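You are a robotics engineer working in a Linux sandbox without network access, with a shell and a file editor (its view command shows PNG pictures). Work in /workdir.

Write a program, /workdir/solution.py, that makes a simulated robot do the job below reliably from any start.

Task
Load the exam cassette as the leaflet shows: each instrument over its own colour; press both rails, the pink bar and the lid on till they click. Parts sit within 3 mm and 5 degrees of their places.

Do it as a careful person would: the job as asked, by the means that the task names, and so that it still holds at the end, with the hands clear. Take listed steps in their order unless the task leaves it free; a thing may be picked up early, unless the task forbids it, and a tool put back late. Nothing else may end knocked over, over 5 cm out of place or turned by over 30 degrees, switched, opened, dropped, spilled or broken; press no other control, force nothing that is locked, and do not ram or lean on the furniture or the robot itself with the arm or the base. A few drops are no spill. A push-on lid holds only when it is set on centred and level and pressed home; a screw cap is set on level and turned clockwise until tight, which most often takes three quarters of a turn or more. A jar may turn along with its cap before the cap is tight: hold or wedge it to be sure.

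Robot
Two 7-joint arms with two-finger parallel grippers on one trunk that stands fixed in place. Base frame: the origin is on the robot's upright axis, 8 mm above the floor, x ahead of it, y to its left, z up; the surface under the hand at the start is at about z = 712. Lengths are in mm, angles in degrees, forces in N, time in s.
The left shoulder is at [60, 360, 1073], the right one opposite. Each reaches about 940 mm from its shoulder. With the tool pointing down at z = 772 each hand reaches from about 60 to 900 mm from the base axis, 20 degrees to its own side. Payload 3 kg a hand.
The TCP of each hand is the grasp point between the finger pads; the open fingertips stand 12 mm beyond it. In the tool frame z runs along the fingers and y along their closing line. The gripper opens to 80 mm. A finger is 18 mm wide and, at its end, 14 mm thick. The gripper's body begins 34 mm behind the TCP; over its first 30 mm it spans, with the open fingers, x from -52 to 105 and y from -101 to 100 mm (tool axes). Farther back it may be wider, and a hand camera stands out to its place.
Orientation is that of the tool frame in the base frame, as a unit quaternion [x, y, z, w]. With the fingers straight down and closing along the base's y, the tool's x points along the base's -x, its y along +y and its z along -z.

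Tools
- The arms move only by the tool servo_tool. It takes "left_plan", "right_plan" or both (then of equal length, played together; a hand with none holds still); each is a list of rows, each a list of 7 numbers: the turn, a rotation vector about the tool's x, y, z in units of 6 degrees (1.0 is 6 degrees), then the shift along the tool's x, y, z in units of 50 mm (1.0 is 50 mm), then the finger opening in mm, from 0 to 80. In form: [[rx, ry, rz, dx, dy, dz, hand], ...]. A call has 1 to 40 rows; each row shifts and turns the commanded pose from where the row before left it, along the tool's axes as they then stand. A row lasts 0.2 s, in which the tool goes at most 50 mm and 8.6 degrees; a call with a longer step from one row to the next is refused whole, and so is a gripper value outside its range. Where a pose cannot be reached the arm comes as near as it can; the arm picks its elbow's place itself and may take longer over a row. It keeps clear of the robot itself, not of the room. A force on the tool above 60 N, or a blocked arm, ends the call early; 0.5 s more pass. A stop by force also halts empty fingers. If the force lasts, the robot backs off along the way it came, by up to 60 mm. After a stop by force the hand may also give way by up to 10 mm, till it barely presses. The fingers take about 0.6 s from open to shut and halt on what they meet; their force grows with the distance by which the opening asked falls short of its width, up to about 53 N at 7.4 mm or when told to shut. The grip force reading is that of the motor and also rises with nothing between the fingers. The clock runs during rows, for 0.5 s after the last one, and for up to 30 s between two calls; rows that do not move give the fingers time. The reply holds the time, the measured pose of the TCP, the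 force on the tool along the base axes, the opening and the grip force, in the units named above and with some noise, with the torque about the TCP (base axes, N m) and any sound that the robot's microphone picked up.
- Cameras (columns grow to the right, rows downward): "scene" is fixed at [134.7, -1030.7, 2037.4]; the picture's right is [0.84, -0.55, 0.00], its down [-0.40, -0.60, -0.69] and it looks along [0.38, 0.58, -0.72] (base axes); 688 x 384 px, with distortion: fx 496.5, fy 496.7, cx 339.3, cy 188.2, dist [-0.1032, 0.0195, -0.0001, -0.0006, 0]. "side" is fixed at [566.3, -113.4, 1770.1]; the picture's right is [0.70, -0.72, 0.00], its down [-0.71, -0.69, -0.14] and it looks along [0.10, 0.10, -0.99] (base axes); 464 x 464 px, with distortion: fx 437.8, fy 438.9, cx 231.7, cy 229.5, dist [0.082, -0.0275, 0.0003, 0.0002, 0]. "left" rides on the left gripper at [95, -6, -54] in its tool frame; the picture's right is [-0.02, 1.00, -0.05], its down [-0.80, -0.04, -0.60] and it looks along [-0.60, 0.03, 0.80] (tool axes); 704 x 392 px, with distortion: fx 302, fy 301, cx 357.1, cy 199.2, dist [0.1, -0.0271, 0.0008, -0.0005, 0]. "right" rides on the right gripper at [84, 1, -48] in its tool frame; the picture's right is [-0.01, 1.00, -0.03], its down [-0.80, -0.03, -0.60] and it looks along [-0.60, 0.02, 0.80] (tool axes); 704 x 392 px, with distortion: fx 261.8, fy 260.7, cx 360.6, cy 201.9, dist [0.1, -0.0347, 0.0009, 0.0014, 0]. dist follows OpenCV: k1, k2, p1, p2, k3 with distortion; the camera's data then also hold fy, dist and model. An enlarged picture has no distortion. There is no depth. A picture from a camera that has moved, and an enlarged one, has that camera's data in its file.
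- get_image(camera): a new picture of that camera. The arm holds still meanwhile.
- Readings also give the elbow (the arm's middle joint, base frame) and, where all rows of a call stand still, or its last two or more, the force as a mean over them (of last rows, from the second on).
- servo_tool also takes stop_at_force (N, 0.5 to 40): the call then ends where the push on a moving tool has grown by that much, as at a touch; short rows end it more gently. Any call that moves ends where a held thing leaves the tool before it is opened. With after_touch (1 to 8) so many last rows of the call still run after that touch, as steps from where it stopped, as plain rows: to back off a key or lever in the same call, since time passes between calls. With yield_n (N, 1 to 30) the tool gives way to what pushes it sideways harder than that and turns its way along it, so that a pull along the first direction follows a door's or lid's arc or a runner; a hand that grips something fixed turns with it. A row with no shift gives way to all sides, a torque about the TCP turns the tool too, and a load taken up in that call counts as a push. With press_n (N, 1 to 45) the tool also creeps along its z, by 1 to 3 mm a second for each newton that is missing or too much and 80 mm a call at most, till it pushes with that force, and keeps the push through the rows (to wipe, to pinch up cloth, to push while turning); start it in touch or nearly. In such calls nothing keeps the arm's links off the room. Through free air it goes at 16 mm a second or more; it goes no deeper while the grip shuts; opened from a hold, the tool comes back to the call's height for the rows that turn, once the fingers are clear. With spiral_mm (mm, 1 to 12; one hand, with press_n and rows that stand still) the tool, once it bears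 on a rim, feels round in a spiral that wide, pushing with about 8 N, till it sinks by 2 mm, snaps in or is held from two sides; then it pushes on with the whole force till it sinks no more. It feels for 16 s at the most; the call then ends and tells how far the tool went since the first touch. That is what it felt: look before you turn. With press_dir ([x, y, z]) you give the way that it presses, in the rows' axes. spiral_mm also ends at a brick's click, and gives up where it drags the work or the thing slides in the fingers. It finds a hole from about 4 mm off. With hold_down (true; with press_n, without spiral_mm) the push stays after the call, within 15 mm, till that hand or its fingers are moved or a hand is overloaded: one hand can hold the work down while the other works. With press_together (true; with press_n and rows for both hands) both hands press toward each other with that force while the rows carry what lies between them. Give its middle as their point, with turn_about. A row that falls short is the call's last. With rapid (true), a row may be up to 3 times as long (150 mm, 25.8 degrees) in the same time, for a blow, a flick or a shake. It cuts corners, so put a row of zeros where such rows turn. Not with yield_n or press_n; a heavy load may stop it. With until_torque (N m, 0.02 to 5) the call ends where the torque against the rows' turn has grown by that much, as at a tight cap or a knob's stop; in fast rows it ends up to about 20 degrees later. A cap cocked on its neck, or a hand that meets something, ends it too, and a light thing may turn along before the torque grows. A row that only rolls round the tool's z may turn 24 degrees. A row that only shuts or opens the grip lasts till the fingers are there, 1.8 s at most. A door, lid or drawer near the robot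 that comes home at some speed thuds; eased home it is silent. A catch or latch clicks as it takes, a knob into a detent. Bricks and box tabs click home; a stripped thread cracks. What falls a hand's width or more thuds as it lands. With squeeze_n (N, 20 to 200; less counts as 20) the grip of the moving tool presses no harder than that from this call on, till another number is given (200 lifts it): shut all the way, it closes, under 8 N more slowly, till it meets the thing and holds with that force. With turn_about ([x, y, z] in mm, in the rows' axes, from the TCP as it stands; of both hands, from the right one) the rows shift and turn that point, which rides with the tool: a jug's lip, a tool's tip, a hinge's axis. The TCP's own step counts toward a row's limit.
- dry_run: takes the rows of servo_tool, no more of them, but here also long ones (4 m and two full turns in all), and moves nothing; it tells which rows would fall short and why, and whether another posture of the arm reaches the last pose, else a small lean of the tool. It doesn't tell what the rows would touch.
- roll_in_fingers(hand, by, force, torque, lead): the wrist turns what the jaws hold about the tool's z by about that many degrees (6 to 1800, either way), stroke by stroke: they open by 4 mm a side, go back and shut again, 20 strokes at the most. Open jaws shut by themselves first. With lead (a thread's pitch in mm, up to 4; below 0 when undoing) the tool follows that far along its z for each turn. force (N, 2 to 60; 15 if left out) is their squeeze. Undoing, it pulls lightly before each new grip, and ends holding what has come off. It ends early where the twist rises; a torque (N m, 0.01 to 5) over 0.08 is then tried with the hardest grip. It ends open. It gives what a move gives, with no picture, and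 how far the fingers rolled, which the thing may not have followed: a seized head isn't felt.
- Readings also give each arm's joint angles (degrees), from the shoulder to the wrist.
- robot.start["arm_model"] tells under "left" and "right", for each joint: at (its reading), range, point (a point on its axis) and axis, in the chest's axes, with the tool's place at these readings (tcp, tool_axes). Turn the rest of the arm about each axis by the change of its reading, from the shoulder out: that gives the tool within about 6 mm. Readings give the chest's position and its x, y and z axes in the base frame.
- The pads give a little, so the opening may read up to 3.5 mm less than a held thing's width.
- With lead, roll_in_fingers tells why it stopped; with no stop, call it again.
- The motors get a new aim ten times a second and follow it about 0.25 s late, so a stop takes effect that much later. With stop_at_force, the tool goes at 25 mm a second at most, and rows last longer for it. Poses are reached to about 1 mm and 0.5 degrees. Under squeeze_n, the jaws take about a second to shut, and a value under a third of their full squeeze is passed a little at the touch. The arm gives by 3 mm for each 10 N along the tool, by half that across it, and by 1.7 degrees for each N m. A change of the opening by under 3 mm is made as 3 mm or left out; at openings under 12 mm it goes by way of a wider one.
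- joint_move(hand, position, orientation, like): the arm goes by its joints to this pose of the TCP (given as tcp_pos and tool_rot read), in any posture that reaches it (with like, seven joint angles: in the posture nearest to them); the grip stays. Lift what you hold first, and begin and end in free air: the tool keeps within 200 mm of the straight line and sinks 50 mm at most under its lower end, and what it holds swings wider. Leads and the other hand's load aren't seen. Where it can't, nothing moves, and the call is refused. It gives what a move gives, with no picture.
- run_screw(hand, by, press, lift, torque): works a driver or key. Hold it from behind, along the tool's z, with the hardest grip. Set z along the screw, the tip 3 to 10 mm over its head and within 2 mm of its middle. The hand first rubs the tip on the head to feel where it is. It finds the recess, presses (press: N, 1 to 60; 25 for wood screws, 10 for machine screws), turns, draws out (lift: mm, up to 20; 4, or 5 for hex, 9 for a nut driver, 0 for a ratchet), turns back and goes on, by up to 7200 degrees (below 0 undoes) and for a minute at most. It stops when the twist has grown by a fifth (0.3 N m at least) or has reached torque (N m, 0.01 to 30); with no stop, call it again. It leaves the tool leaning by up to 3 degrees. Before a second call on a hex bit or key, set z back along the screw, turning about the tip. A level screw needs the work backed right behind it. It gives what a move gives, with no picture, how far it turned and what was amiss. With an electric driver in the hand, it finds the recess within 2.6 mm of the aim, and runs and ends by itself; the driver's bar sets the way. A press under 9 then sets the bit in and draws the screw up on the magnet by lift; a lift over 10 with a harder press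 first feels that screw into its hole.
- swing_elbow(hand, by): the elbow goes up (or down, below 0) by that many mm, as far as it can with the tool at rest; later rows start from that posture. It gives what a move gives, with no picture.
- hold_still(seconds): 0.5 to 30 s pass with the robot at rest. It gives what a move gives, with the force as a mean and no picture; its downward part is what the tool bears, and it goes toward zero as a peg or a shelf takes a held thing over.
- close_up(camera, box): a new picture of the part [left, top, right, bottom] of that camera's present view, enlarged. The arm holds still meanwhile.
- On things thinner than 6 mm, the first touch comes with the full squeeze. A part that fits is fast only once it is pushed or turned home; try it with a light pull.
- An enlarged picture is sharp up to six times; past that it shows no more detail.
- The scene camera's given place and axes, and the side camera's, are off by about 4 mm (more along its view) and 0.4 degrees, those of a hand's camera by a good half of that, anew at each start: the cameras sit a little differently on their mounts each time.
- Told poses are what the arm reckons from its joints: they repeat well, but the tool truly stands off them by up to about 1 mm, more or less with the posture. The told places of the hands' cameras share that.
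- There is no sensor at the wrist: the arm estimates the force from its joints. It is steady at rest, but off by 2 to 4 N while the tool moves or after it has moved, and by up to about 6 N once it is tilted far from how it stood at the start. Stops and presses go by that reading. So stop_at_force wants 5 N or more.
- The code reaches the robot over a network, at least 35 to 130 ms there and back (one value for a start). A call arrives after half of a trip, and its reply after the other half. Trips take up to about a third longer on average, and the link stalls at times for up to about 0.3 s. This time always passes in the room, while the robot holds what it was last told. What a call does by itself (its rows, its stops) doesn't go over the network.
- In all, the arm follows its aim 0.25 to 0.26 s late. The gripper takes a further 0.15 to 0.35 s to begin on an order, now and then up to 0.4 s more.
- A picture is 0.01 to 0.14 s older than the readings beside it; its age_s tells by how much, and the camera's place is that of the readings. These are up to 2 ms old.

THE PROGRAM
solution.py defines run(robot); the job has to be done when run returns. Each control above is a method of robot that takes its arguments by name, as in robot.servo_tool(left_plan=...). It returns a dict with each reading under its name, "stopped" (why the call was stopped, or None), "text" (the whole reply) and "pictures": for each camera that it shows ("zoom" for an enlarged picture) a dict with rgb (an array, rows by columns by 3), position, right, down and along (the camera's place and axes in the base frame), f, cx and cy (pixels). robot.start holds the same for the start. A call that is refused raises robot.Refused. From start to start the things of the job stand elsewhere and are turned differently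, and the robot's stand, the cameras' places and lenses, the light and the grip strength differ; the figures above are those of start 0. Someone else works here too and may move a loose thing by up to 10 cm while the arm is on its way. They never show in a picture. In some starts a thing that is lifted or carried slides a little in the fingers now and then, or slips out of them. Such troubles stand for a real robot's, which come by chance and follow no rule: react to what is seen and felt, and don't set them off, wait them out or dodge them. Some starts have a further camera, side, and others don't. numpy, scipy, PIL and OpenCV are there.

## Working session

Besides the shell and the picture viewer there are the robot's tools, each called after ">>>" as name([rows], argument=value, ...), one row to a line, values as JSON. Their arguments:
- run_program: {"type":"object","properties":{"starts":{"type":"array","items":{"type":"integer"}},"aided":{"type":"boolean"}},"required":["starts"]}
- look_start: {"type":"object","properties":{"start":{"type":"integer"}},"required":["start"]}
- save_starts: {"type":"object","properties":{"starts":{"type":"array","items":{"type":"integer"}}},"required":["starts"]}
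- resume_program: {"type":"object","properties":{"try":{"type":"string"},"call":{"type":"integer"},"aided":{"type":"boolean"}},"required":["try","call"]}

Start 0 reads:
clock: 0.0
left_tcp_pos: [541.6, 360.1, 1017.9]
left_tool_rot: [0.0, 1.0, 0.0, 0.0]
left_ft_force: [0.0, 0.0, 0.0]
left_moment: [0.0, 0.0, 0.0]
left_finger_gap: 79.9
left_gripper_force: 0.0
left_joint angles: [-0.3, -7.5, 0.3, 135.7, 0.0, 51.8, 0.0]
left_elbow: [99.8, 360.0, 1397.0]
right_tcp_pos: [666.1, -133.5, 1049.4]
right_tool_rot: [0.0, 1.0, 0.0, 0.0]
right_ft_force: [0.0, 0.0, 0.0]
right_moment: [0.0, 0.0, 0.0]
right_finger_gap: 79.9
right_gripper_force: 0.0
right_joint angles: [16.0, 18.3, 5.1, 97.3, -1.7, 64.5, 21.6]
right_elbow: [227.8, -304.0, 1346.9]
chest position: [0.1, 0.0, 1073.0]
chest axes: [[1.0, 0.0, 0.0], [0.0, 1.0, 0.0], [0.0, 0.0, 1.0]]
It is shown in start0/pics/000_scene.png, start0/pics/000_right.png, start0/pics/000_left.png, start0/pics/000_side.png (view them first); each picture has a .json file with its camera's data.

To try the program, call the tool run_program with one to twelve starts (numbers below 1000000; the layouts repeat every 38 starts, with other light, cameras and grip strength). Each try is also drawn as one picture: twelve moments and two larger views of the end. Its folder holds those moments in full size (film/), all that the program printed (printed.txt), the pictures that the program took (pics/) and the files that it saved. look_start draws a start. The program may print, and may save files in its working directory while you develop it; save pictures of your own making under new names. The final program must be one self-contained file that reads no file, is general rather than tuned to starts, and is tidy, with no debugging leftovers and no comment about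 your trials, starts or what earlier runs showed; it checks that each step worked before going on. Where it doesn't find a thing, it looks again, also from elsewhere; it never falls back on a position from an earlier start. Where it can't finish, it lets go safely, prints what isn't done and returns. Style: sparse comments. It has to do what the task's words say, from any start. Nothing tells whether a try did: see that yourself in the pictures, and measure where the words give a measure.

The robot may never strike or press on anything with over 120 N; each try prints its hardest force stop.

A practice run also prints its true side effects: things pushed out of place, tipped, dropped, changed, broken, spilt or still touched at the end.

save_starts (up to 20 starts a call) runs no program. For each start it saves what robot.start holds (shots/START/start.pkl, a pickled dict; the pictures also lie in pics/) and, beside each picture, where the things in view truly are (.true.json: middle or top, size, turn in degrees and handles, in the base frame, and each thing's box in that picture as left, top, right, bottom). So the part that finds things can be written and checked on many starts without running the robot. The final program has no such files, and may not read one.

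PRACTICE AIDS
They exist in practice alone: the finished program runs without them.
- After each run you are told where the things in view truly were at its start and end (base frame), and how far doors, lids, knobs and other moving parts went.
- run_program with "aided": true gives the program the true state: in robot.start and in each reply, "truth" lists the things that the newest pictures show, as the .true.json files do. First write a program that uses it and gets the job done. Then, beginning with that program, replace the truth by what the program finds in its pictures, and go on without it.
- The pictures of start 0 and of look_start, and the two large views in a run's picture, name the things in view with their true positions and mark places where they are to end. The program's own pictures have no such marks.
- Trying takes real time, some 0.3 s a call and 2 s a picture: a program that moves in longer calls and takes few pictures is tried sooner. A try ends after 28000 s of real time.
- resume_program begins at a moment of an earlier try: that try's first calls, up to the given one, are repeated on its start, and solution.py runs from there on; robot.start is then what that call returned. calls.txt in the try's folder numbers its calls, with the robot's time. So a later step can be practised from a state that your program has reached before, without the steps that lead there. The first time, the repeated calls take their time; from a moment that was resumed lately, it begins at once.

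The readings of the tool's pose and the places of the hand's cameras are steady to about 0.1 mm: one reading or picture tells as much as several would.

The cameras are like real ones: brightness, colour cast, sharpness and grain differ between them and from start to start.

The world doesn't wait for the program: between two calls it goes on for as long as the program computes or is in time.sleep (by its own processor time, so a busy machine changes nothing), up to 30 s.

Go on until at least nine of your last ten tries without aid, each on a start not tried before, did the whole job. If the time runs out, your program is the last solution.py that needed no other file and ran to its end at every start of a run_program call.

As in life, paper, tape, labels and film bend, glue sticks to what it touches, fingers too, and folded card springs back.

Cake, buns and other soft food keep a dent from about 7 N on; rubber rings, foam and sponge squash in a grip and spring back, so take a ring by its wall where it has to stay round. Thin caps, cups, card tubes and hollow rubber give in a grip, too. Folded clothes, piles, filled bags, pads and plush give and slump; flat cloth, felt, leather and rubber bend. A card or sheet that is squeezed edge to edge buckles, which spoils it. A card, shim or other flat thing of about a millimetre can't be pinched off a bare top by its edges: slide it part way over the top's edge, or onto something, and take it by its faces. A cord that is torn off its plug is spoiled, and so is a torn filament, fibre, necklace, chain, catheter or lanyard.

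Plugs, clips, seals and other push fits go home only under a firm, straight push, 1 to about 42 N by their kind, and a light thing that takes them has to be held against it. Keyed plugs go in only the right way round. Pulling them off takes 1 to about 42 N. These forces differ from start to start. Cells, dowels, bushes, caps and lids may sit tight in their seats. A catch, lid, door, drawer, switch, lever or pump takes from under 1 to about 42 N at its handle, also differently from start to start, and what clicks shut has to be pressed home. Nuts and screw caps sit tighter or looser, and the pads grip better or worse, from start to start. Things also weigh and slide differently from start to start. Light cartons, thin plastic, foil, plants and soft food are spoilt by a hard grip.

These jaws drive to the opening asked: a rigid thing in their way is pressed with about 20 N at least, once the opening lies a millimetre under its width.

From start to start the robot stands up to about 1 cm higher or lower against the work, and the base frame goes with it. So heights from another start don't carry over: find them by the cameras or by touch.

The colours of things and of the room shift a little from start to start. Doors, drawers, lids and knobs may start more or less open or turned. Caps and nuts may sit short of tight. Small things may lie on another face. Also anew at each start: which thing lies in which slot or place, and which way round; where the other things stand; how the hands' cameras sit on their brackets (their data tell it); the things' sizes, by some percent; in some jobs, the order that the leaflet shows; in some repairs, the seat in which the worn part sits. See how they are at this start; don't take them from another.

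```bash
cd /workdir; ls -laR . | head -60; cat start0/pics/*.json; nproc; python3 -c "import cv2, scipy, numpy; print(cv2.__version__, scipy.__version__, numpy.__version__)"
```

```text
.:
total 16
drwxr-xr-x  4 agent agent 4096 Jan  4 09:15 .
drwxr-xr-x 22 root  root  4096 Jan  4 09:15 ..
drwxr-xr-x  2 agent agent 4096 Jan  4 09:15 pics
drwxr-xr-x  3 agent agent 4096 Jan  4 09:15 start0

./pics:
total 8
drwxr-xr-x 2 agent agent 4096 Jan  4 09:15 .
drwxr-xr-x 4 agent agent 4096 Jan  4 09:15 ..

./start0:
total 12
drwxr-xr-x 3 agent agent 4096 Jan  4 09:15 .
drwxr-xr-x 4 agent agent 4096 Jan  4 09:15 ..
drwxr-xr-x 2 agent agent 4096 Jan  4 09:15 pics

./start0/pics:
total 1468
drwxr-xr-x 2 agent agent   4096 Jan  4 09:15 .
drwxr-xr-x 3 agent agent   4096 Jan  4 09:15 ..
-rw-r--r-- 1 agent agent    270 Jan  1  1970 000_left.json
-rw-r--r-- 1 agent agent 354327 Jan  1  1970 000_left.png
-rw-r--r-- 1 agent agent    272 Jan  1  1970 000_right.json
-rw-r--r-- 1 agent agent 377796 Jan  1  1970 000_right.png
-rw-r--r-- 1 agent agent    278 Jan  1  1970 000_scene.json
-rw-r--r-- 1 agent agent 396241 Jan  1  1970 000_scene.png
-rw-r--r-- 1 agent agent    274 Jan  1  1970 000_side.json
-rw-r--r-- 1 agent agent 341160 Jan  1  1970 000_side.png
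{"position": [446.8, 355.5, 1072.3], "right": [0.016, 0.9987, 0.0471], "down": [0.8009, -0.041, 0.5975], "along": [0.5986, 0.0281, -0.8005], "f": 302.0, "cx": 357.1, "cy": 199.2, "fy": 301.0, "dist": [0.1, -0.0271, 0.0008, -0.0005, 0], "model": "radial", "age_s": 0.055}{"position": [582.7, -132.5, 1097.4], "right": [0.0107, 0.9995, 0.0292], "down": [0.7964, -0.0262, 0.6042], "along": [0.6047, 0.0168, -0.7963], "f": 261.8, "cx": 360.6, "cy": 201.9, "fy": 260.7, "dist": [0.1, -0.0347, 0.0009, 0.0014, 0], "model": "radial", "age_s": 0.032}{"position": [134.7, -1030.7, 2037.4], "right": [0.8355, -0.5494, 0.0], "down": [-0.3953, -0.6012, -0.6945], "along": [0.3816, 0.5803, -0.7195], "f": 496.5, "cx": 339.3, "cy": 188.2, "fy": 496.7, "dist": [-0.1032, 0.0195, -0.0001, -0.0006, 0], "model": "radial", "age_s": 0.086}{"position": [566.3, -113.4, 1770.1], "right": [0.6958, -0.7182, 0.0], "down": [-0.7108, -0.6887, -0.1432], "along": [0.1029, 0.0997, -0.9897], "f": 437.8, "cx": 231.7, "cy": 229.5, "fy": 438.9, "dist": [0.082, -0.0275, 0.0003, 0.0002, 0], "model": "radial", "age_s": 0.047}2
4.12.0 1.16.1 2.3.5
```

View /workdir/start0/pics/000_scene.png

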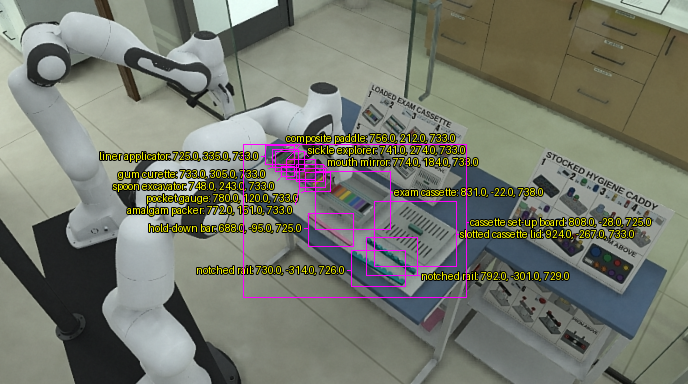

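View /workdir/start0/pics/000_right.png

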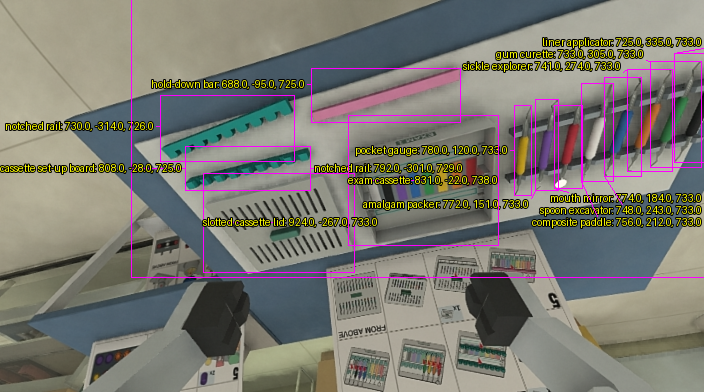

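View /workdir/start0/pics/000_left.png

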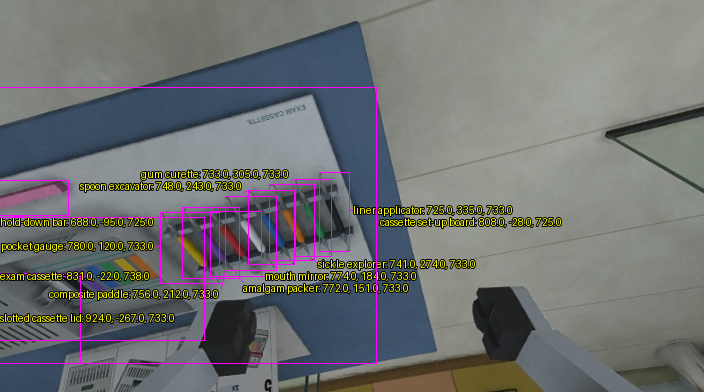

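View /workdir/start0/pics/000_side.png

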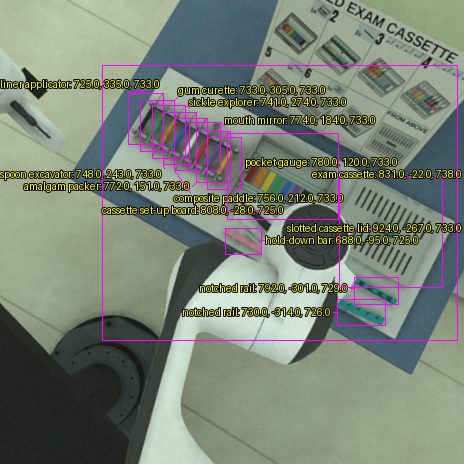

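>>> save_starts(starts=[0,1,2,3,4,5,6,7,8,9,10,11,12,13,14,15,16,17,18,19])

```text
shots/0: start.pkl, pics/000_scene.true.json, pics/000_right.true.json, pics/000_left.true.json, pics/000_side.true.json
shots/1: start.pkl, pics/000_scene.true.json, pics/000_right.true.json, pics/000_left.true.json, pics/000_side.true.json
shots/2: start.pkl, pics/000_scene.true.json, pics/000_right.true.json, pics/000_left.true.json, pics/000_side.true.json
shots/3: start.pkl, pics/000_scene.true.json, pics/000_right.true.json, pics/000_left.true.json, pics/000_side.true.json
shots/4: start.pkl, pics/000_scene.true.json, pics/000_right.true.json, pics/000_left.true.json, pics/000_side.true.json
shots/5: start.pkl, pics/000_scene.true.json, pics/000_right.true.json, pics/000_left.true.json, pics/000_side.true.json
shots/6: start.pkl, pics/000_scene.true.json, pics/000_right.true.json, pics/000_left.true.json, pics/000_side.true.json
shots/7: start.pkl, pics/000_scene.true.json, pics/000_right.true.json, pics/000_left.true.json, pics/000_side.true.json
shots/8: start.pkl, pics/000_scene.true.json, pics/000_right.true.json, pics/000_left.true.json, pics/000_side.true.json
shots/9: start.pkl, pics/000_scene.true.json, pics/000_right.true.json, pics/000_left.true.json, pics/000_side.true.json
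shots/10: start.pkl, pics/000_scene.true.json, pics/000_right.true.json, pics/000_left.true.json, pics/000_side.true.json
shots/11: start.pkl, pics/000_scene.true.json, pics/000_right.true.json, pics/000_left.true.json, pics/000_side.true.json
shots/12: start.pkl, pics/000_scene.true.json, pics/000_right.true.json, pics/000_left.true.json, pics/000_side.true.json
shots/13: start.pkl, pics/000_scene.true.json, pics/000_right.true.json, pics/000_left.true.json, pics/000_side.true.json
shots/14: start.pkl, pics/000_scene.true.json, pics/000_right.true.json, pics/000_left.true.json, pics/000_side.true.json
shots/15: start.pkl, pics/000_scene.true.json, pics/000_right.true.json, pics/000_left.true.json, pics/000_side.true.json
shots/16: start.pkl, pics/000_scene.true.json, pics/000_right.true.json, pics/000_left.true.json, pics/000_side.true.json
shots/17: start.pkl, pics/000_scene.true.json, pics/000_right.true.json, pics/000_left.true.json, pics/000_side.true.json
shots/18: start.pkl, pics/000_scene.true.json, pics/000_right.true.json, pics/000_left.true.json, pics/000_side.true.json
shots/19: start.pkl, pics/000_scene.true.json, pics/000_right.true.json, pics/000_left.true.json, pics/000_side.true.json
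```

>>> save_starts(starts=[20,21,22,23,24,25,26,27,28,29,30,31,32,33,34,35,36,37])

```text
shots/20: start.pkl, pics/000_scene.true.json, pics/000_right.true.json, pics/000_left.true.json, pics/000_side.true.json
shots/21: start.pkl, pics/000_scene.true.json, pics/000_right.true.json, pics/000_left.true.json, pics/000_side.true.json
shots/22: start.pkl, pics/000_scene.true.json, pics/000_right.true.json, pics/000_left.true.json, pics/000_side.true.json
shots/23: start.pkl, pics/000_scene.true.json, pics/000_right.true.json, pics/000_left.true.json, pics/000_side.true.json
shots/24: start.pkl, pics/000_scene.true.json, pics/000_right.true.json, pics/000_left.true.json, pics/000_side.true.json
shots/25: start.pkl, pics/000_scene.true.json, pics/000_right.true.json, pics/000_left.true.json, pics/000_side.true.json
shots/26: start.pkl, pics/000_scene.true.json, pics/000_right.true.json, pics/000_left.true.json, pics/000_side.true.json
shots/27: start.pkl, pics/000_scene.true.json, pics/000_right.true.json, pics/000_left.true.json, pics/000_side.true.json
shots/28: start.pkl, pics/000_scene.true.json, pics/000_right.true.json, pics/000_left.true.json, pics/000_side.true.json
shots/29: start.pkl, pics/000_scene.true.json, pics/000_right.true.json, pics/000_left.true.json, pics/000_side.true.json
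shots/30: start.pkl, pics/000_scene.true.json, pics/000_right.true.json, pics/000_left.true.json, pics/000_side.true.json
shots/31: start.pkl, pics/000_scene.true.json, pics/000_right.true.json, pics/000_left.true.json, pics/000_side.true.json
shots/32: start.pkl, pics/000_scene.true.json, pics/000_right.true.json, pics/000_left.true.json, pics/000_side.true.json
shots/33: start.pkl, pics/000_scene.true.json, pics/000_right.true.json, pics/000_left.true.json, pics/000_side.true.json
shots/34: start.pkl, pics/000_scene.true.json, pics/000_right.true.json, pics/000_left.true.json, pics/000_side.true.json
shots/35: start.pkl, pics/000_scene.true.json, pics/000_right.true.json, pics/000_left.true.json, pics/000_side.true.json
shots/36: start.pkl, pics/000_scene.true.json, pics/000_right.true.json, pics/000_left.true.json, pics/000_side.true.json
shots/37: start.pkl, pics/000_scene.true.json, pics/000_right.true.json, pics/000_left.true.json, pics/000_side.true.json
```

```bash
cd /workdir; ls -R shots/0; cat shots/0/pics/000_scene.true.json; python3 -c "
import pickle
d=pickle.load(open('shots/0/start.pkl','rb'))
for k,v in d.items():
    if k!='pictures': print(k, repr(v))
for k,v in d['pictures'].items(): print(k,{a:(b if a!='rgb' else b.shape) for a,b in v.items()})
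"
```

```text
shots/0:
pics
start.pkl

shots/0/pics:
000_left.json
000_left.png
000_left.true.json
000_right.json
000_right.png
000_right.true.json
000_scene.json
000_scene.png
000_scene.true.json
000_side.json
000_side.png
000_side.true.json
{"time_s": 0.0, "things": [{"name": "mouth mirror", "centre": [774.0, 184.0, 733.0], "size": [17.0, 11.0, 139.0], "yaw": -76.0, "tilt": 90, "foot_top_z": [727.0, 738.0], "box": [296, 164, 323, 181]}, {"name": "sickle explorer", "centre": [741.0, 274.0, 733.0], "size": [11.0, 11.0, 150.0], "yaw": 104.0, "tilt": 90, "foot_top_z": [727.0, 738.0], "box": [275, 151, 304, 171]}, {"name": "pocket gauge", "centre": [780.0, 120.0, 733.0], "size": [11.0, 11.0, 150.0], "yaw": -76.0, "tilt": 90, "foot_top_z": [727.0, 738.0], "box": [305, 172, 330, 191]}, {"name": "gum curette", "centre": [733.0, 305.0, 733.0], "size": [11.0, 11.0, 150.0], "yaw": 104.0, "tilt": 90, "foot_top_z": [727.0, 738.0], "box": [272, 149, 298, 167]}, {"name": "spoon excavator", "centre": [748.0, 243.0, 733.0], "size": [11.0, 11.0, 150.0], "yaw": -76.0, "tilt": 90, "foot_top_z": [727.0, 738.0], "box": [281, 166, 294, 176]}, {"name": "amalgam packer", "centre": [772.0, 151.0, 733.0], "size": [11.0, 11.0, 150.0], "yaw": -76.0, "tilt": 90, "foot_top_z": [727.0, 738.0], "box": [299, 168, 325, 187]}, {"name": "liner applicator", "centre": [725.0, 335.0, 733.0], "size": [11.0, 11.0, 150.0], "yaw": 104.0, "tilt": 90, "foot_top_z": [727.0, 738.0], "box": [265, 145, 294, 164]}, {"name": "composite paddle", "centre": [756.0, 212.0, 733.0], "size": [11.0, 11.0, 150.0], "yaw": -76.0, "tilt": 90, "foot_top_z": [727.0, 738.0], "box": [286, 159, 315, 179]}, {"name": "notched rail", "centre": [730.0, -314.0, 726.0], "size": [199.0, 12.0, 18.0], "yaw": 110.0, "tilt": 90, "foot_top_z": [720.0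, 731.0], "box": [351, 250, 405, 286]}, {"name": "notched rail", "centre": [792.0, -301.0, 729.0], "size": [199.0, 12.0, 18.0], "yaw": -76.0, "tilt": 0, "foot_top_z": [720.0, 738.0], "box": [366, 237, 417, 275]}, {"name": "hold-down bar", "centre": [688.0, -95.0, 725.0], "size": [199.0, 13.0, 11.0], "yaw": 104.0, "tilt": 0, "foot_top_z": [720.0, 730.0], "box": [308, 213, 353, 246]}, {"name": "slotted cassette lid", "centre": [924.0, -267.0, 733.0], "size": [213.0, 186.0, 27.0], "yaw": -76.0, "tilt": 0, "foot_top_z": [720.0, 747.0], "box": [374, 201, 456, 266]}, {"name": "exam cassette", "centre": [831.0, -22.0, 738.0], "size": [206.0, 179.0, 37.0], "yaw": -76.0, "tilt": 0, "foot_top_z": [720.0, 756.0], "box": [315, 171, 390, 229]}, {"name": "cassette set-up board", "centre": [808.0, -28.0, 725.0], "size": [799.0, 318.0, 26.0], "yaw": -76.0, "tilt": 0, "foot_top_z": [712.0, 738.0], "box": [243, 144, 466, 297]}]}stopped None
text 'clock: 0.0\nleft_tcp_pos: [541.6, 360.1, 1017.9]\nleft_tool_rot: [0.0, 1.0, 0.0, 0.0]\nleft_ft_force: [0.0, 0.0, 0.0]\nleft_moment: [0.0, 0.0, 0.0]\nleft_finger_gap: 79.9\nleft_gripper_force: 0.0\nleft_joint angles: [-0.3, -7.5, 0.3, 135.7, 0.0, 51.8, 0.0]\nleft_elbow: [99.8, 360.0, 1397.0]\nright_tcp_pos: [666.1, -133.5, 1049.4]\nright_tool_rot: [0.0, 1.0, 0.0, 0.0]\nright_ft_force: [0.0, 0.0, 0.0]\nright_moment: [0.0, 0.0, 0.0]\nright_finger_gap: 79.9\nright_gripper_force: 0.0\nright_joint angles: [16.0, 18.3, 5.1, 97.3, -1.7, 64.5, 21.6]\nright_elbow: [227.8, -304.0, 1346.9]\nchest position: [0.1, 0.0, 1073.0]\nchest axes: [[1.0, 0.0, 0.0], [0.0, 1.0, 0.0], [0.0, 0.0, 1.0]]'
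clock 0.0
left_tcp_pos [541.6, 360.1, 1017.9]
left_tool_rot [0.0, 1.0, 0.0, 0.0]
left_ft_force [0.0, 0.0, 0.0]
left_moment [0.0, 0.0, 0.0]
left_finger_gap 79.9
left_gripper_force 0.0
left_joint angles [-0.3, -7.5, 0.3, 135.7, 0.0, 51.8, 0.0]
left_elbow [99.8, 360.0, 1397.0]
right_tcp_pos [666.1, -133.5, 1049.4]
right_tool_rot [0.0, 1.0, 0.0, 0.0]
right_ft_force [0.0, 0.0, 0.0]
right_moment [0.0, 0.0, 0.0]
right_finger_gap 79.9
right_gripper_force 0.0
right_joint angles [16.0, 18.3, 5.1, 97.3, -1.7, 64.5, 21.6]
right_elbow [227.8, -304.0, 1346.9]
chest position [0.1, 0.0, 1073.0]
chest axes [[1.0, 0.0, 0.0], [0.0, 1.0, 0.0], [0.0, 0.0, 1.0]]
arm_model {'left': {'at': [-0.3, -7.51, 0.28, 135.65, 0.05, 51.81, -0.04], 'range': [[-164.0, 164.0], [-99.0, 99.0], [-164.0, 164.0], [6.0, 174.0], [-164.0, 164.0], [-33.0, 179.0], [-209.0, 119.0]], 'point': [[60.0, 360.0, 0.0], [60.0, 360.0, 0.0], [18.7, 359.8, 313.3], [100.5, 359.8, 324.1], [453.4, 360.1, 151.8], [453.4, 360.1, 151.8], [541.5, 360.2, 44.8]], 'axis': [[0.0, 0.0, -1.0], [-0.0052, 1.0, 0.0], [0.1307, 0.0007, -0.9914], [-0.0004, 1.0, 0.0006], [-0.7865, -0.0007, 0.6177], [-0.0009, 1.0, 0.0], [-0.0008, 0.0, 1.0]], 'slides': [False, False, False, False, False, False, False], 'tcp': [541.6, 360.2, -55.2], 'tool_axes': [[-1.0, -0.0003, -0.0008], [-0.0003, 1.0, 0.0], [0.0008, 0.0, -1.0]]}, 'right': {'at': [16.02, 18.28, 5.07, 97.32, -1.7, 64.51, 21.57], 'range': [[-164.0, 164.0], [-99.0, 99.0], [-164.0, 164.0], [6.0, 174.0], [-164.0, 164.0], [-33.0, 179.0], [-209.0, 119.0]], 'point': [[60.0, -360.0, 0.0], [60.0, -360.0, 0.0], [155.3, -332.7, 300.1], [228.2, -304.1, 274.3], [584.4, -165.9, 183.3], [584.4, -165.9, 183.3], [666.2, -133.5, 76.2]], 'axis': [[0.0, 0.0, 1.0], [-0.2759, 0.9612, 0.0], [0.3014, 0.0865, 0.9496], [-0.3554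, 0.9343, 0.0277], [0.8392, 0.332, -0.4308], [-0.3675, 0.93, 0.0009], [-0.0008, 0.0007, -1.0]], 'slides': [False, False, False, False, False, False, False], 'tcp': [666.1, -133.4, -23.8], 'tool_axes': [[-1.0, 0.0002, 0.0008], [0.0002, 1.0, 0.0007], [-0.0008, 0.0007, -1.0]]}}
scene {'position': array([  134.7, -1030.7,  2037.4]), 'right': array([ 0.8355, -0.5494,  0.    ]), 'down': array([-0.3953, -0.6012, -0.6945]), 'along': array([ 0.3816,  0.5803, -0.7195]), 'f': 496.5, 'cx': 339.3, 'cy': 188.2, 'fy': 496.7, 'dist': array([-1.032e-01,  1.950e-02, -1.000e-04, -6.000e-04,  0.000e+00]), 'model': 'radial', 'age_s': 0.086, 'rgb': (384, 688, 3)}
right {'position': array([ 582.7, -132.5, 1097.4]), 'right': array([0.0107, 0.9995, 0.0292]), 'down': array([ 0.7964, -0.0262,  0.6042]), 'along': array([ 0.6047,  0.0168, -0.7963]), 'f': 261.8, 'cx': 360.6, 'cy': 201.9, 'fy': 260.7, 'dist': array([ 0.1   , -0.0347,  0.0009,  0.0014,  0.    ]), 'model': 'radial', 'age_s': 0.032, 'rgb': (392, 704, 3)}
left {'position': array([ 446.8,  355.5, 1072.3]), 'right': array([0.016 , 0.9987, 0.0471]), 'down': array([ 0.8009, -0.041 ,  0.5975]), 'along': array([ 0.5986,  0.0281, -0.8005]), 'f': 302.0, 'cx': 357.1, 'cy': 199.2, 'fy': 301.0, 'dist': array([ 0.1   , -0.0271,  0.0008, -0.0005,  0.    ]), 'model': 'radial', 'age_s': 0.055, 'rgb': (392, 704, 3)}
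side {'position': array([ 566.3, -113.4, 1770.1]), 'right': array([ 0.6958, -0.7182,  0.    ]), 'down': array([-0.7108, -0.6887, -0.1432]), 'along': array([ 0.1029,  0.0997, -0.9897]), 'f': 437.8, 'cx': 231.7, 'cy': 229.5, 'fy': 438.9, 'dist': array([ 0.082 , -0.0275,  0.0003,  0.0002,  0.    ]), 'model': 'radial', 'age_s': 0.047, 'rgb': (464, 464, 3)}
```

```bash
cd /workdir; mkdir -p dev out; cat > dev/summ.py <<'E'
import pickle, json, glob, numpy as np
for s in range(38):
    d=pickle.load(open(f'shots/{s}/start.pkl','rb'))
    th={}
    for f in glob.glob(f'shots/{s}/pics/*.true.json'):
        for t in json.load(open(f))['things']:
            th[(t['name'],tuple(t.get('centre',t.get('top'))))]=t
    th=list(th.values())
    b=[t for t in th if 'board' in t['name']][0]
    a=np.radians(b['yaw']); R=np.array([[np.cos(a),np.sin(a)],[-np.sin(a),np.cos(a)]])
    print(s, 'board',b['centre'],b['yaw'],b['size'],b['foot_top_z'],'L',d['left_tcp_pos'],d['left_tool_rot'],'R',d['right_tcp_pos'],list(d['pictures']), d['pictures']['left']['f'], d['pictures']['right']['f'], d['pictures']['right']['rgb'].shape)
    if s<6:
      for t in th:
        if t is b: continue
        print('    ',t['name'],np.round(R@(np.array(t['centre'][:2])-b['centre'][:2])),t['size'],(t['yaw']-b['yaw']+180)%360-180,t['tilt'],np.array(t['foot_top_z'])-b['foot_top_z'][0], [k for k in t if k not in ('name','centre','size','yaw','tilt','foot_top_z','box')])
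E
python3 dev/summ.py
python3 -c "
from PIL import Image
W=Image.new('RGB',(688*3,384*4))
for i in range(12):
    W.paste(Image.open(f'shots/{i}/pics/000_scene.png').resize((688,384)),(688*(i%3),384*(i//3)))
W.save('out/scenes.png')
"
```

```text
0 board [808.0, -28.0, 725.0] -76.0 [799.0, 318.0, 26.0] [712.0, 738.0] L [541.6, 360.1, 1017.9] [0.0, 1.0, 0.0, 0.0] R [666.1, -133.5, 1049.4] ['scene', 'right', 'left', 'side'] 302.0 261.8 (392, 704, 3)
     mouth mirror [-214.   18.] [17.0, 11.0, 139.0] 0.0 90 [15. 26.] []
     sickle explorer [-309.    8.] [11.0, 11.0, 150.0] -180.0 90 [15. 26.] []
     pocket gauge [-150.    9.] [11.0, 11.0, 150.0] 0.0 90 [15. 26.] []
     gum curette [-341.    8.] [11.0, 11.0, 150.0] -180.0 90 [15. 26.] []
     spoon excavator [-277.    7.] [11.0, 11.0, 150.0] 0.0 90 [15. 26.] []
     amalgam packer [-182.    8.] [11.0, 11.0, 150.0] 0.0 90 [15. 26.] []
     liner applicator [-372.    7.] [11.0, 11.0, 150.0] -180.0 90 [15. 26.] []
     composite paddle [-245.    8.] [11.0, 11.0, 150.0] 0.0 90 [15. 26.] []
     notched rail [ 259. -145.] [199.0, 12.0, 18.0] -174.0 90 [ 8. 19.] []
     notched rail [261. -82.] [199.0, 12.0, 18.0] 0.0 0 [ 8. 26.] []
     hold-down bar [  36. -133.] [199.0, 13.0, 11.0] -180.0 0 [ 8. 18.] []
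     slotted cassette lid [260.  55.] [213.0, 186.0, 27.0] 0.0 0 [ 8. 35.] []
     exam cassette [-0. 24.] [206.0, 179.0, 37.0] 0.0 0 [ 8. 44.] []
1 board [770.0, -172.0, 736.0] -91.0 [781.0, 310.0, 25.0] [723.0, 749.0] L [568.3, 245.5, 984.7] [-0.001, 1.0, -0.002, 0.0] R [567.3, -230.7, 1058.6] ['scene', 'right', 'left', 'side'] 284.5 279.0 (392, 704, 3)
     mouth mirror [-209.   21.] [17.0, 11.0, 135.0] 0.0 90 [15. 26.] []
     sickle explorer [-302.   12.] [11.0, 11.0, 147.0] 0.0 90 [15. 26.] []
     pocket gauge [-147.   10.] [11.0, 11.0, 147.0] 0.0 90 [15. 26.] []
     gum curette [-333.   11.] [11.0, 11.0, 147.0] -180.0 90 [15. 26.] []
     spoon excavator [-271.   11.] [11.0, 11.0, 147.0] 0.0 90 [15. 26.] []
     amalgam packer [-178.   11.] [11.0, 11.0, 147.0] 0.0 90 [15. 26.] []
     liner applicator [-364.   12.] [11.0, 11.0, 147.0] -180.0 90 [15. 26.] []
     composite paddle [-240.   11.] [11.0, 11.0, 147.0] 0.0 90 [15. 26.] []
     notched rail [ 265. -171.] [194.0, 11.0, 18.0] 177.0 90 [ 0. 11.] []
     notched rail [253. -84.] [194.0, 11.0, 18.0] 0.0 0 [ 8. 26.] []
     hold-down bar [  14. -171.] [194.0, 13.0, 10.0] 165.0 9 [ 0. 20.] []
     slotted cassette lid [254.  50.] [208.0, 182.0, 26.0] 0.0 0 [ 8. 34.] []
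     exam cassette [-0. 24.] [201.0, 175.0, 36.0] 0.0 0 [ 8. 43.] []
2 board [788.0, -136.0, 730.0] -86.0 [777.0, 309.0, 25.0] [717.0, 743.0] L [551.4, 269.9, 1056.5] [0.0, 1.0, 0.0, 0.0] R [562.9, -239.6, 1028.2] ['scene', 'right', 'left', 'side'] 272.0 300.1 (392, 704, 3)
     mouth mirror [-208.   20.] [17.0, 11.0, 135.0] 0.0 90 [15. 26.] []
     sickle explorer [-301.    9.] [11.0, 11.0, 146.0] 0.0 90 [15. 26.] []
     pocket gauge [-147.    9.] [11.0, 11.0, 146.0] 0.0 90 [15. 26.] []
     gum curette [-363.    8.] [11.0, 11.0, 146.0] -180.0 90 [15. 26.] []
     spoon excavator [-270.    9.] [11.0, 11.0, 146.0] 0.0 90 [15. 26.] []
     amalgam packer [-178.    9.] [11.0, 11.0, 146.0] 0.0 90 [15. 26.] []
     liner applicator [-332.    9.] [11.0, 11.0, 146.0] -180.0 90 [15. 26.] []
     composite paddle [-239.    9.] [11.0, 11.0, 146.0] 0.0 90 [15. 26.] []
     notched rail [ 264. -139.] [193.0, 11.0, 18.0] 178.0 0 [ 8. 26.] []
     notched rail [ 272. -173.] [193.0, 11.0, 18.0] 3.0 90 [ 0. 12.] []
     hold-down bar [ -91. -195.] [193.0, 13.0, 10.0] 176.0 0 [ 0. 11.] []
     slotted cassette lid [252.  53.] [207.0, 181.0, 26.0] 0.0 0 [ 8. 34.] []
     exam cassette [-0. 24.] [200.0, 174.0, 36.0] 0.0 0 [ 8. 43.] []Traceback (most recent call last):
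  File "/workdir/dev/summ.py", line 9, in <module>
    b=[t for t in th if 'board' in t['name']][0]
      ~~~~~~~~~~~~~~~~~~~~~~~~~~~~~~~~~~~~~~~^^^
IndexError: list index out of range
```

View /workdir/out/scenes.png

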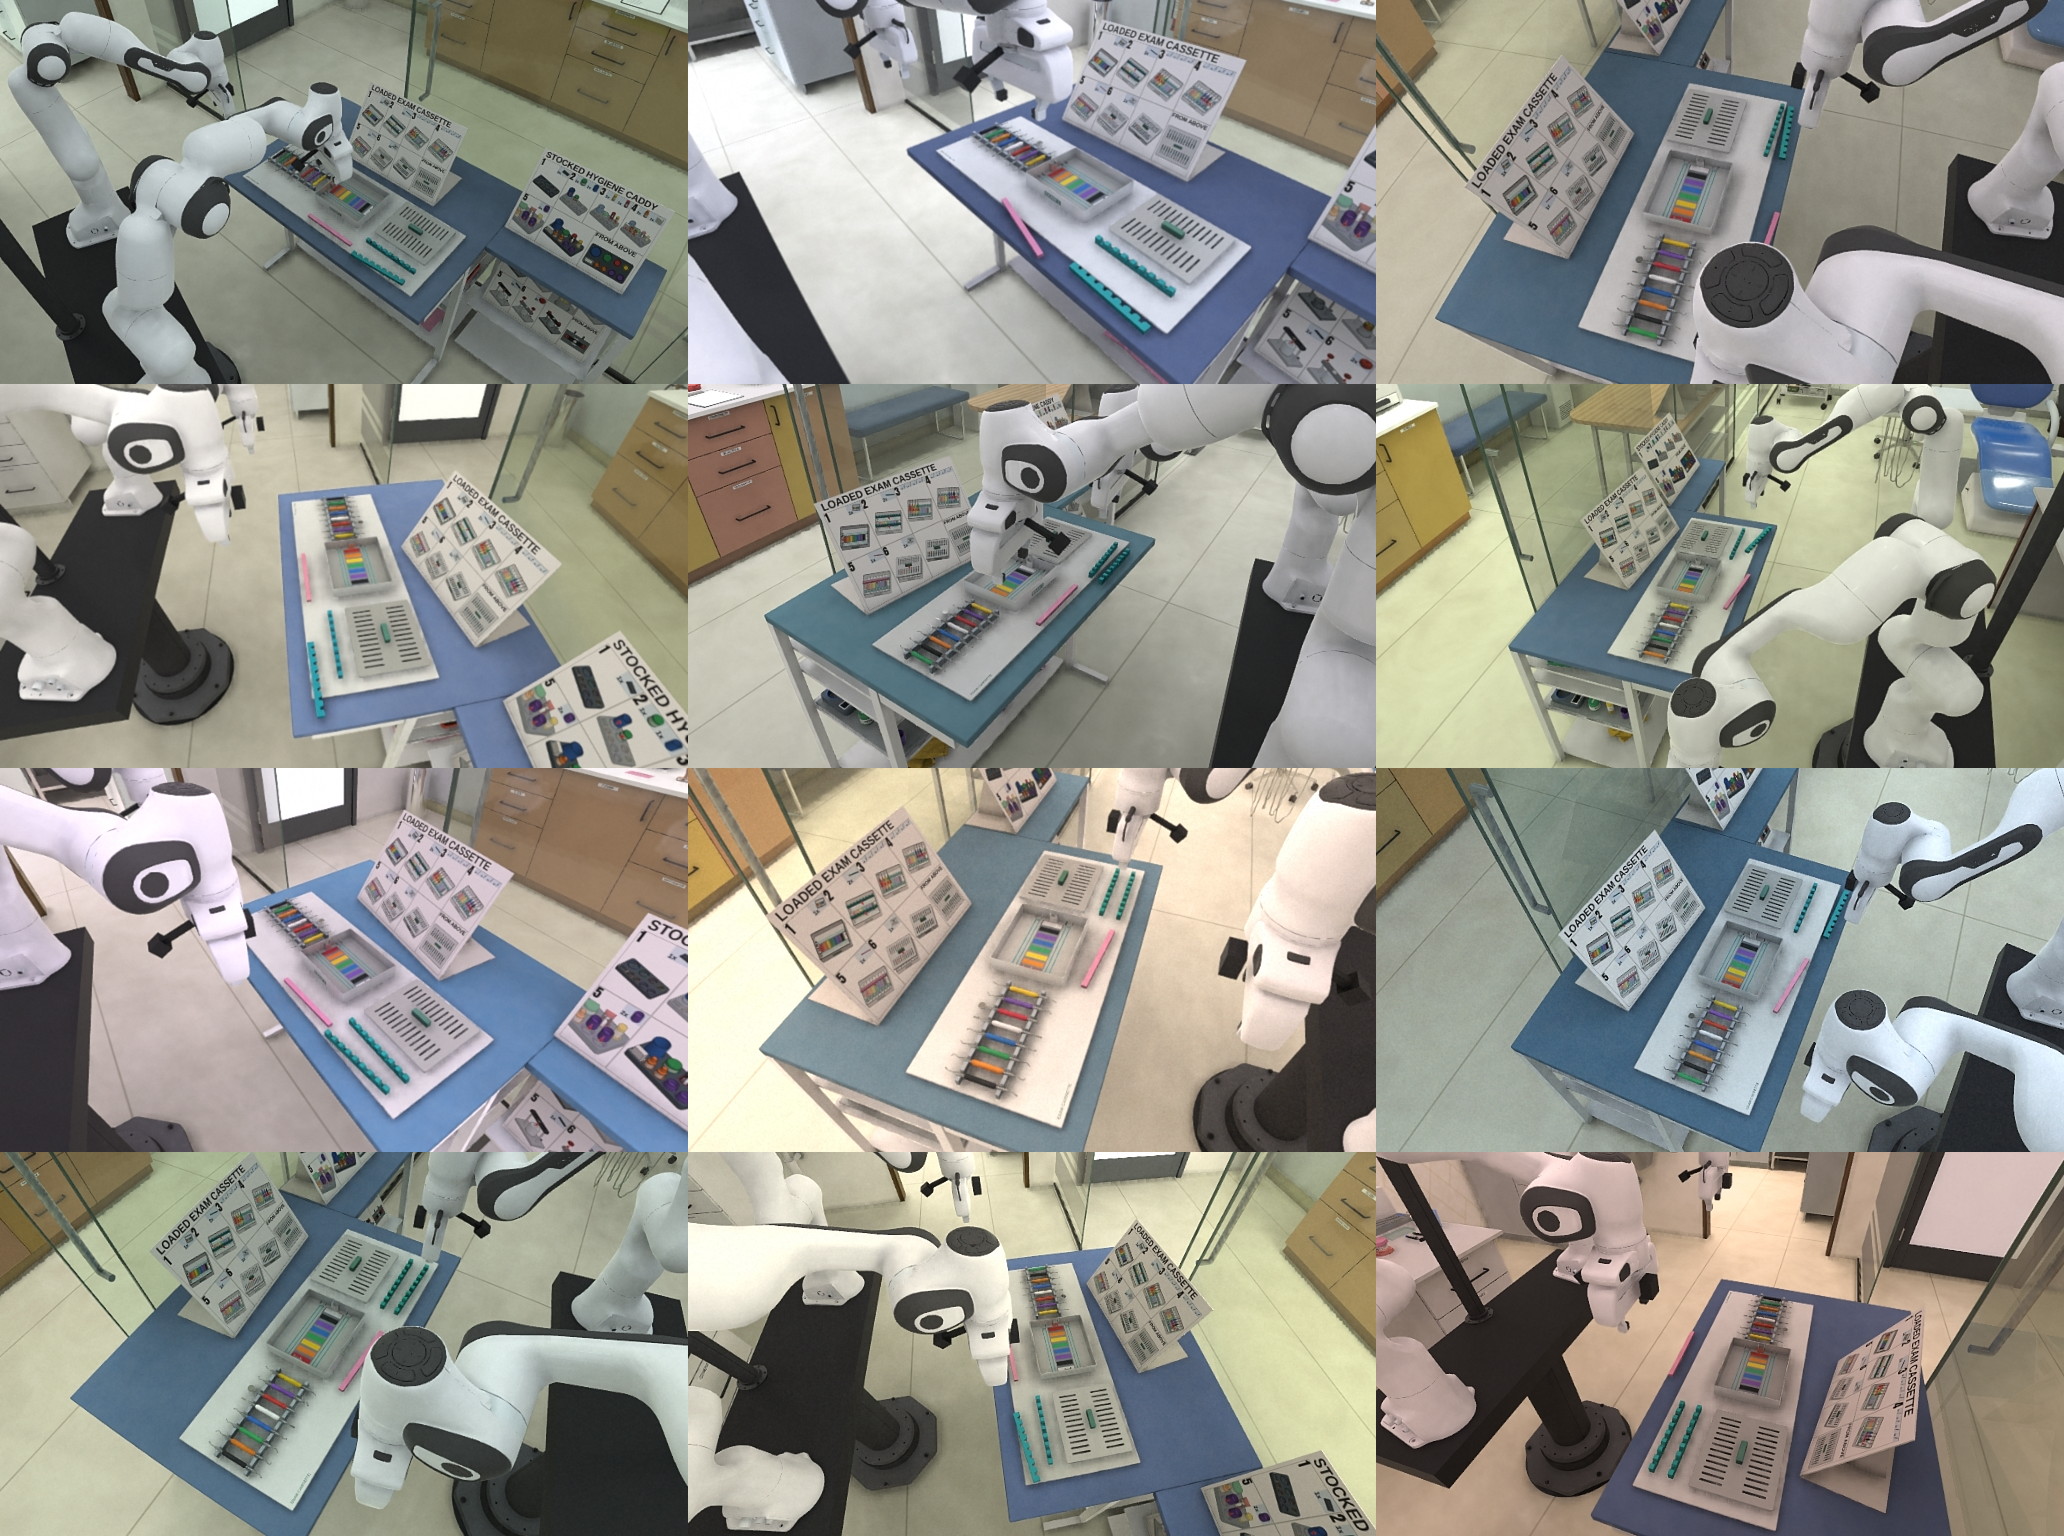

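```bash
cd /workdir; cat > dev/summ.py <<'E'
import pickle, json, glob, numpy as np
for s in range(38):
    d=pickle.load(open(f'shots/{s}/start.pkl','rb'))
    th={}
    for f in glob.glob(f'shots/{s}/pics/*.true.json'):
        for t in json.load(open(f))['things']:
            th[(t['name'],tuple(t.get('centre',t.get('top'))))]=t
    th=list(th.values())
    b=[t for t in th if 'exam cassette' == t['name']][0]
    a=np.radians(b['yaw']); R=np.array([[np.cos(a),np.sin(a)],[-np.sin(a),np.cos(a)]])
    print(s, 'cass',b['centre'],b['yaw'],b['size'],b['foot_top_z'],'L',d['left_tcp_pos'],'R',d['right_tcp_pos'],len(d['pictures']), d['pictures']['left']['f'], d['pictures']['right']['f'])
    ins=[]
    for t in th:
        if t is b: continue
        p=np.round(R@(np.array(t['centre'][:2])-b['centre'][:2]))
        if t['size'][2]>100 and t['tilt']==90 and t['size'][1]<15: ins.append((int(p[0]),int(p[1]),t['name'][:3],int((t['yaw']-b['yaw']+180)%360-180))); continue
        if 'board' in t['name']: continue
        print('    ',t['name'][:12],p,t['size'],(t['yaw']-b['yaw']+180)%360-180,t['tilt'],np.array(t['foot_top_z'])-b['foot_top_z'][0],end=';')
    print()
    if s%4==0: print('     ',sorted(ins))
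E
python3 dev/summ.py | sed 's/\.0\b//g'
```

```text
0 cass [831, -22, 738] -76 [206, 179, 37] [720, 756] L [541.6, 360.1, 1017.9] R [666.1, -133.5, 1049.4] 4 302 261.8
     notched rail [ 259. -169.] [199, 12, 18] -174 90 [ 0. 11.];     notched rail [ 261. -105.] [199, 12, 18] 0 0 [ 0. 18.];     hold-down ba [  36. -156.] [199, 13, 11] -180 0 [ 0. 10.];     slotted cass [260.  31.] [213, 186, 27] 0 0 [ 0. 27.];
      [(-372, -16, 'lin', -180), (-341, -16, 'gum', -180), (-309, -16, 'sic', -180), (-277, -16, 'spo', 0), (-245, -16, 'com', 0), (-214, -5, 'mou', 0), (-182, -15, 'ama', 0), (-150, -15, 'poc', 0)]
1 cass [794, -172, 749] -91 [201, 175, 36] [731, 766] L [568.3, 245.5, 984.7] R [567.3, -230.7, 1058.6] 4 284.5 279
     notched rail [ 265. -195.] [194, 11, 18] 177 90 [-8.  3.];     notched rail [ 254. -108.] [194, 11, 18] 0 0 [ 0. 18.];     hold-down ba [  14. -195.] [194, 13, 10] 165 9 [-8. 12.];     slotted cass [255.  26.] [208, 182, 26] 0 0 [ 0. 26.];
2 cass [812, -134, 743] -86 [200, 174, 36] [725, 760] L [551.4, 269.9, 1056.5] R [562.9, -239.6, 1028.2] 4 272 300.1
     notched rail [ 264. -163.] [193, 11, 18] 178 0 [ 0. 18.];     notched rail [ 272. -197.] [193, 11, 18] 3 90 [-8.  4.];     hold-down ba [ -91. -219.] [193, 13, 10] 176 0 [-8.  3.];     slotted cass [253.  28.] [207, 181, 26] 0 0 [ 0. 26.];Traceback (most recent call last):
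  File "/workdir/dev/summ.py", line 9, in <module>
    b=[t for t in th if 'exam cassette' == t['name']][0]
      ~~~~~~~~~~~~~~~~~~~~~~~~~~~~~~~~~~~~~~~~~~~~~~~^^^
IndexError: list index out of range
```

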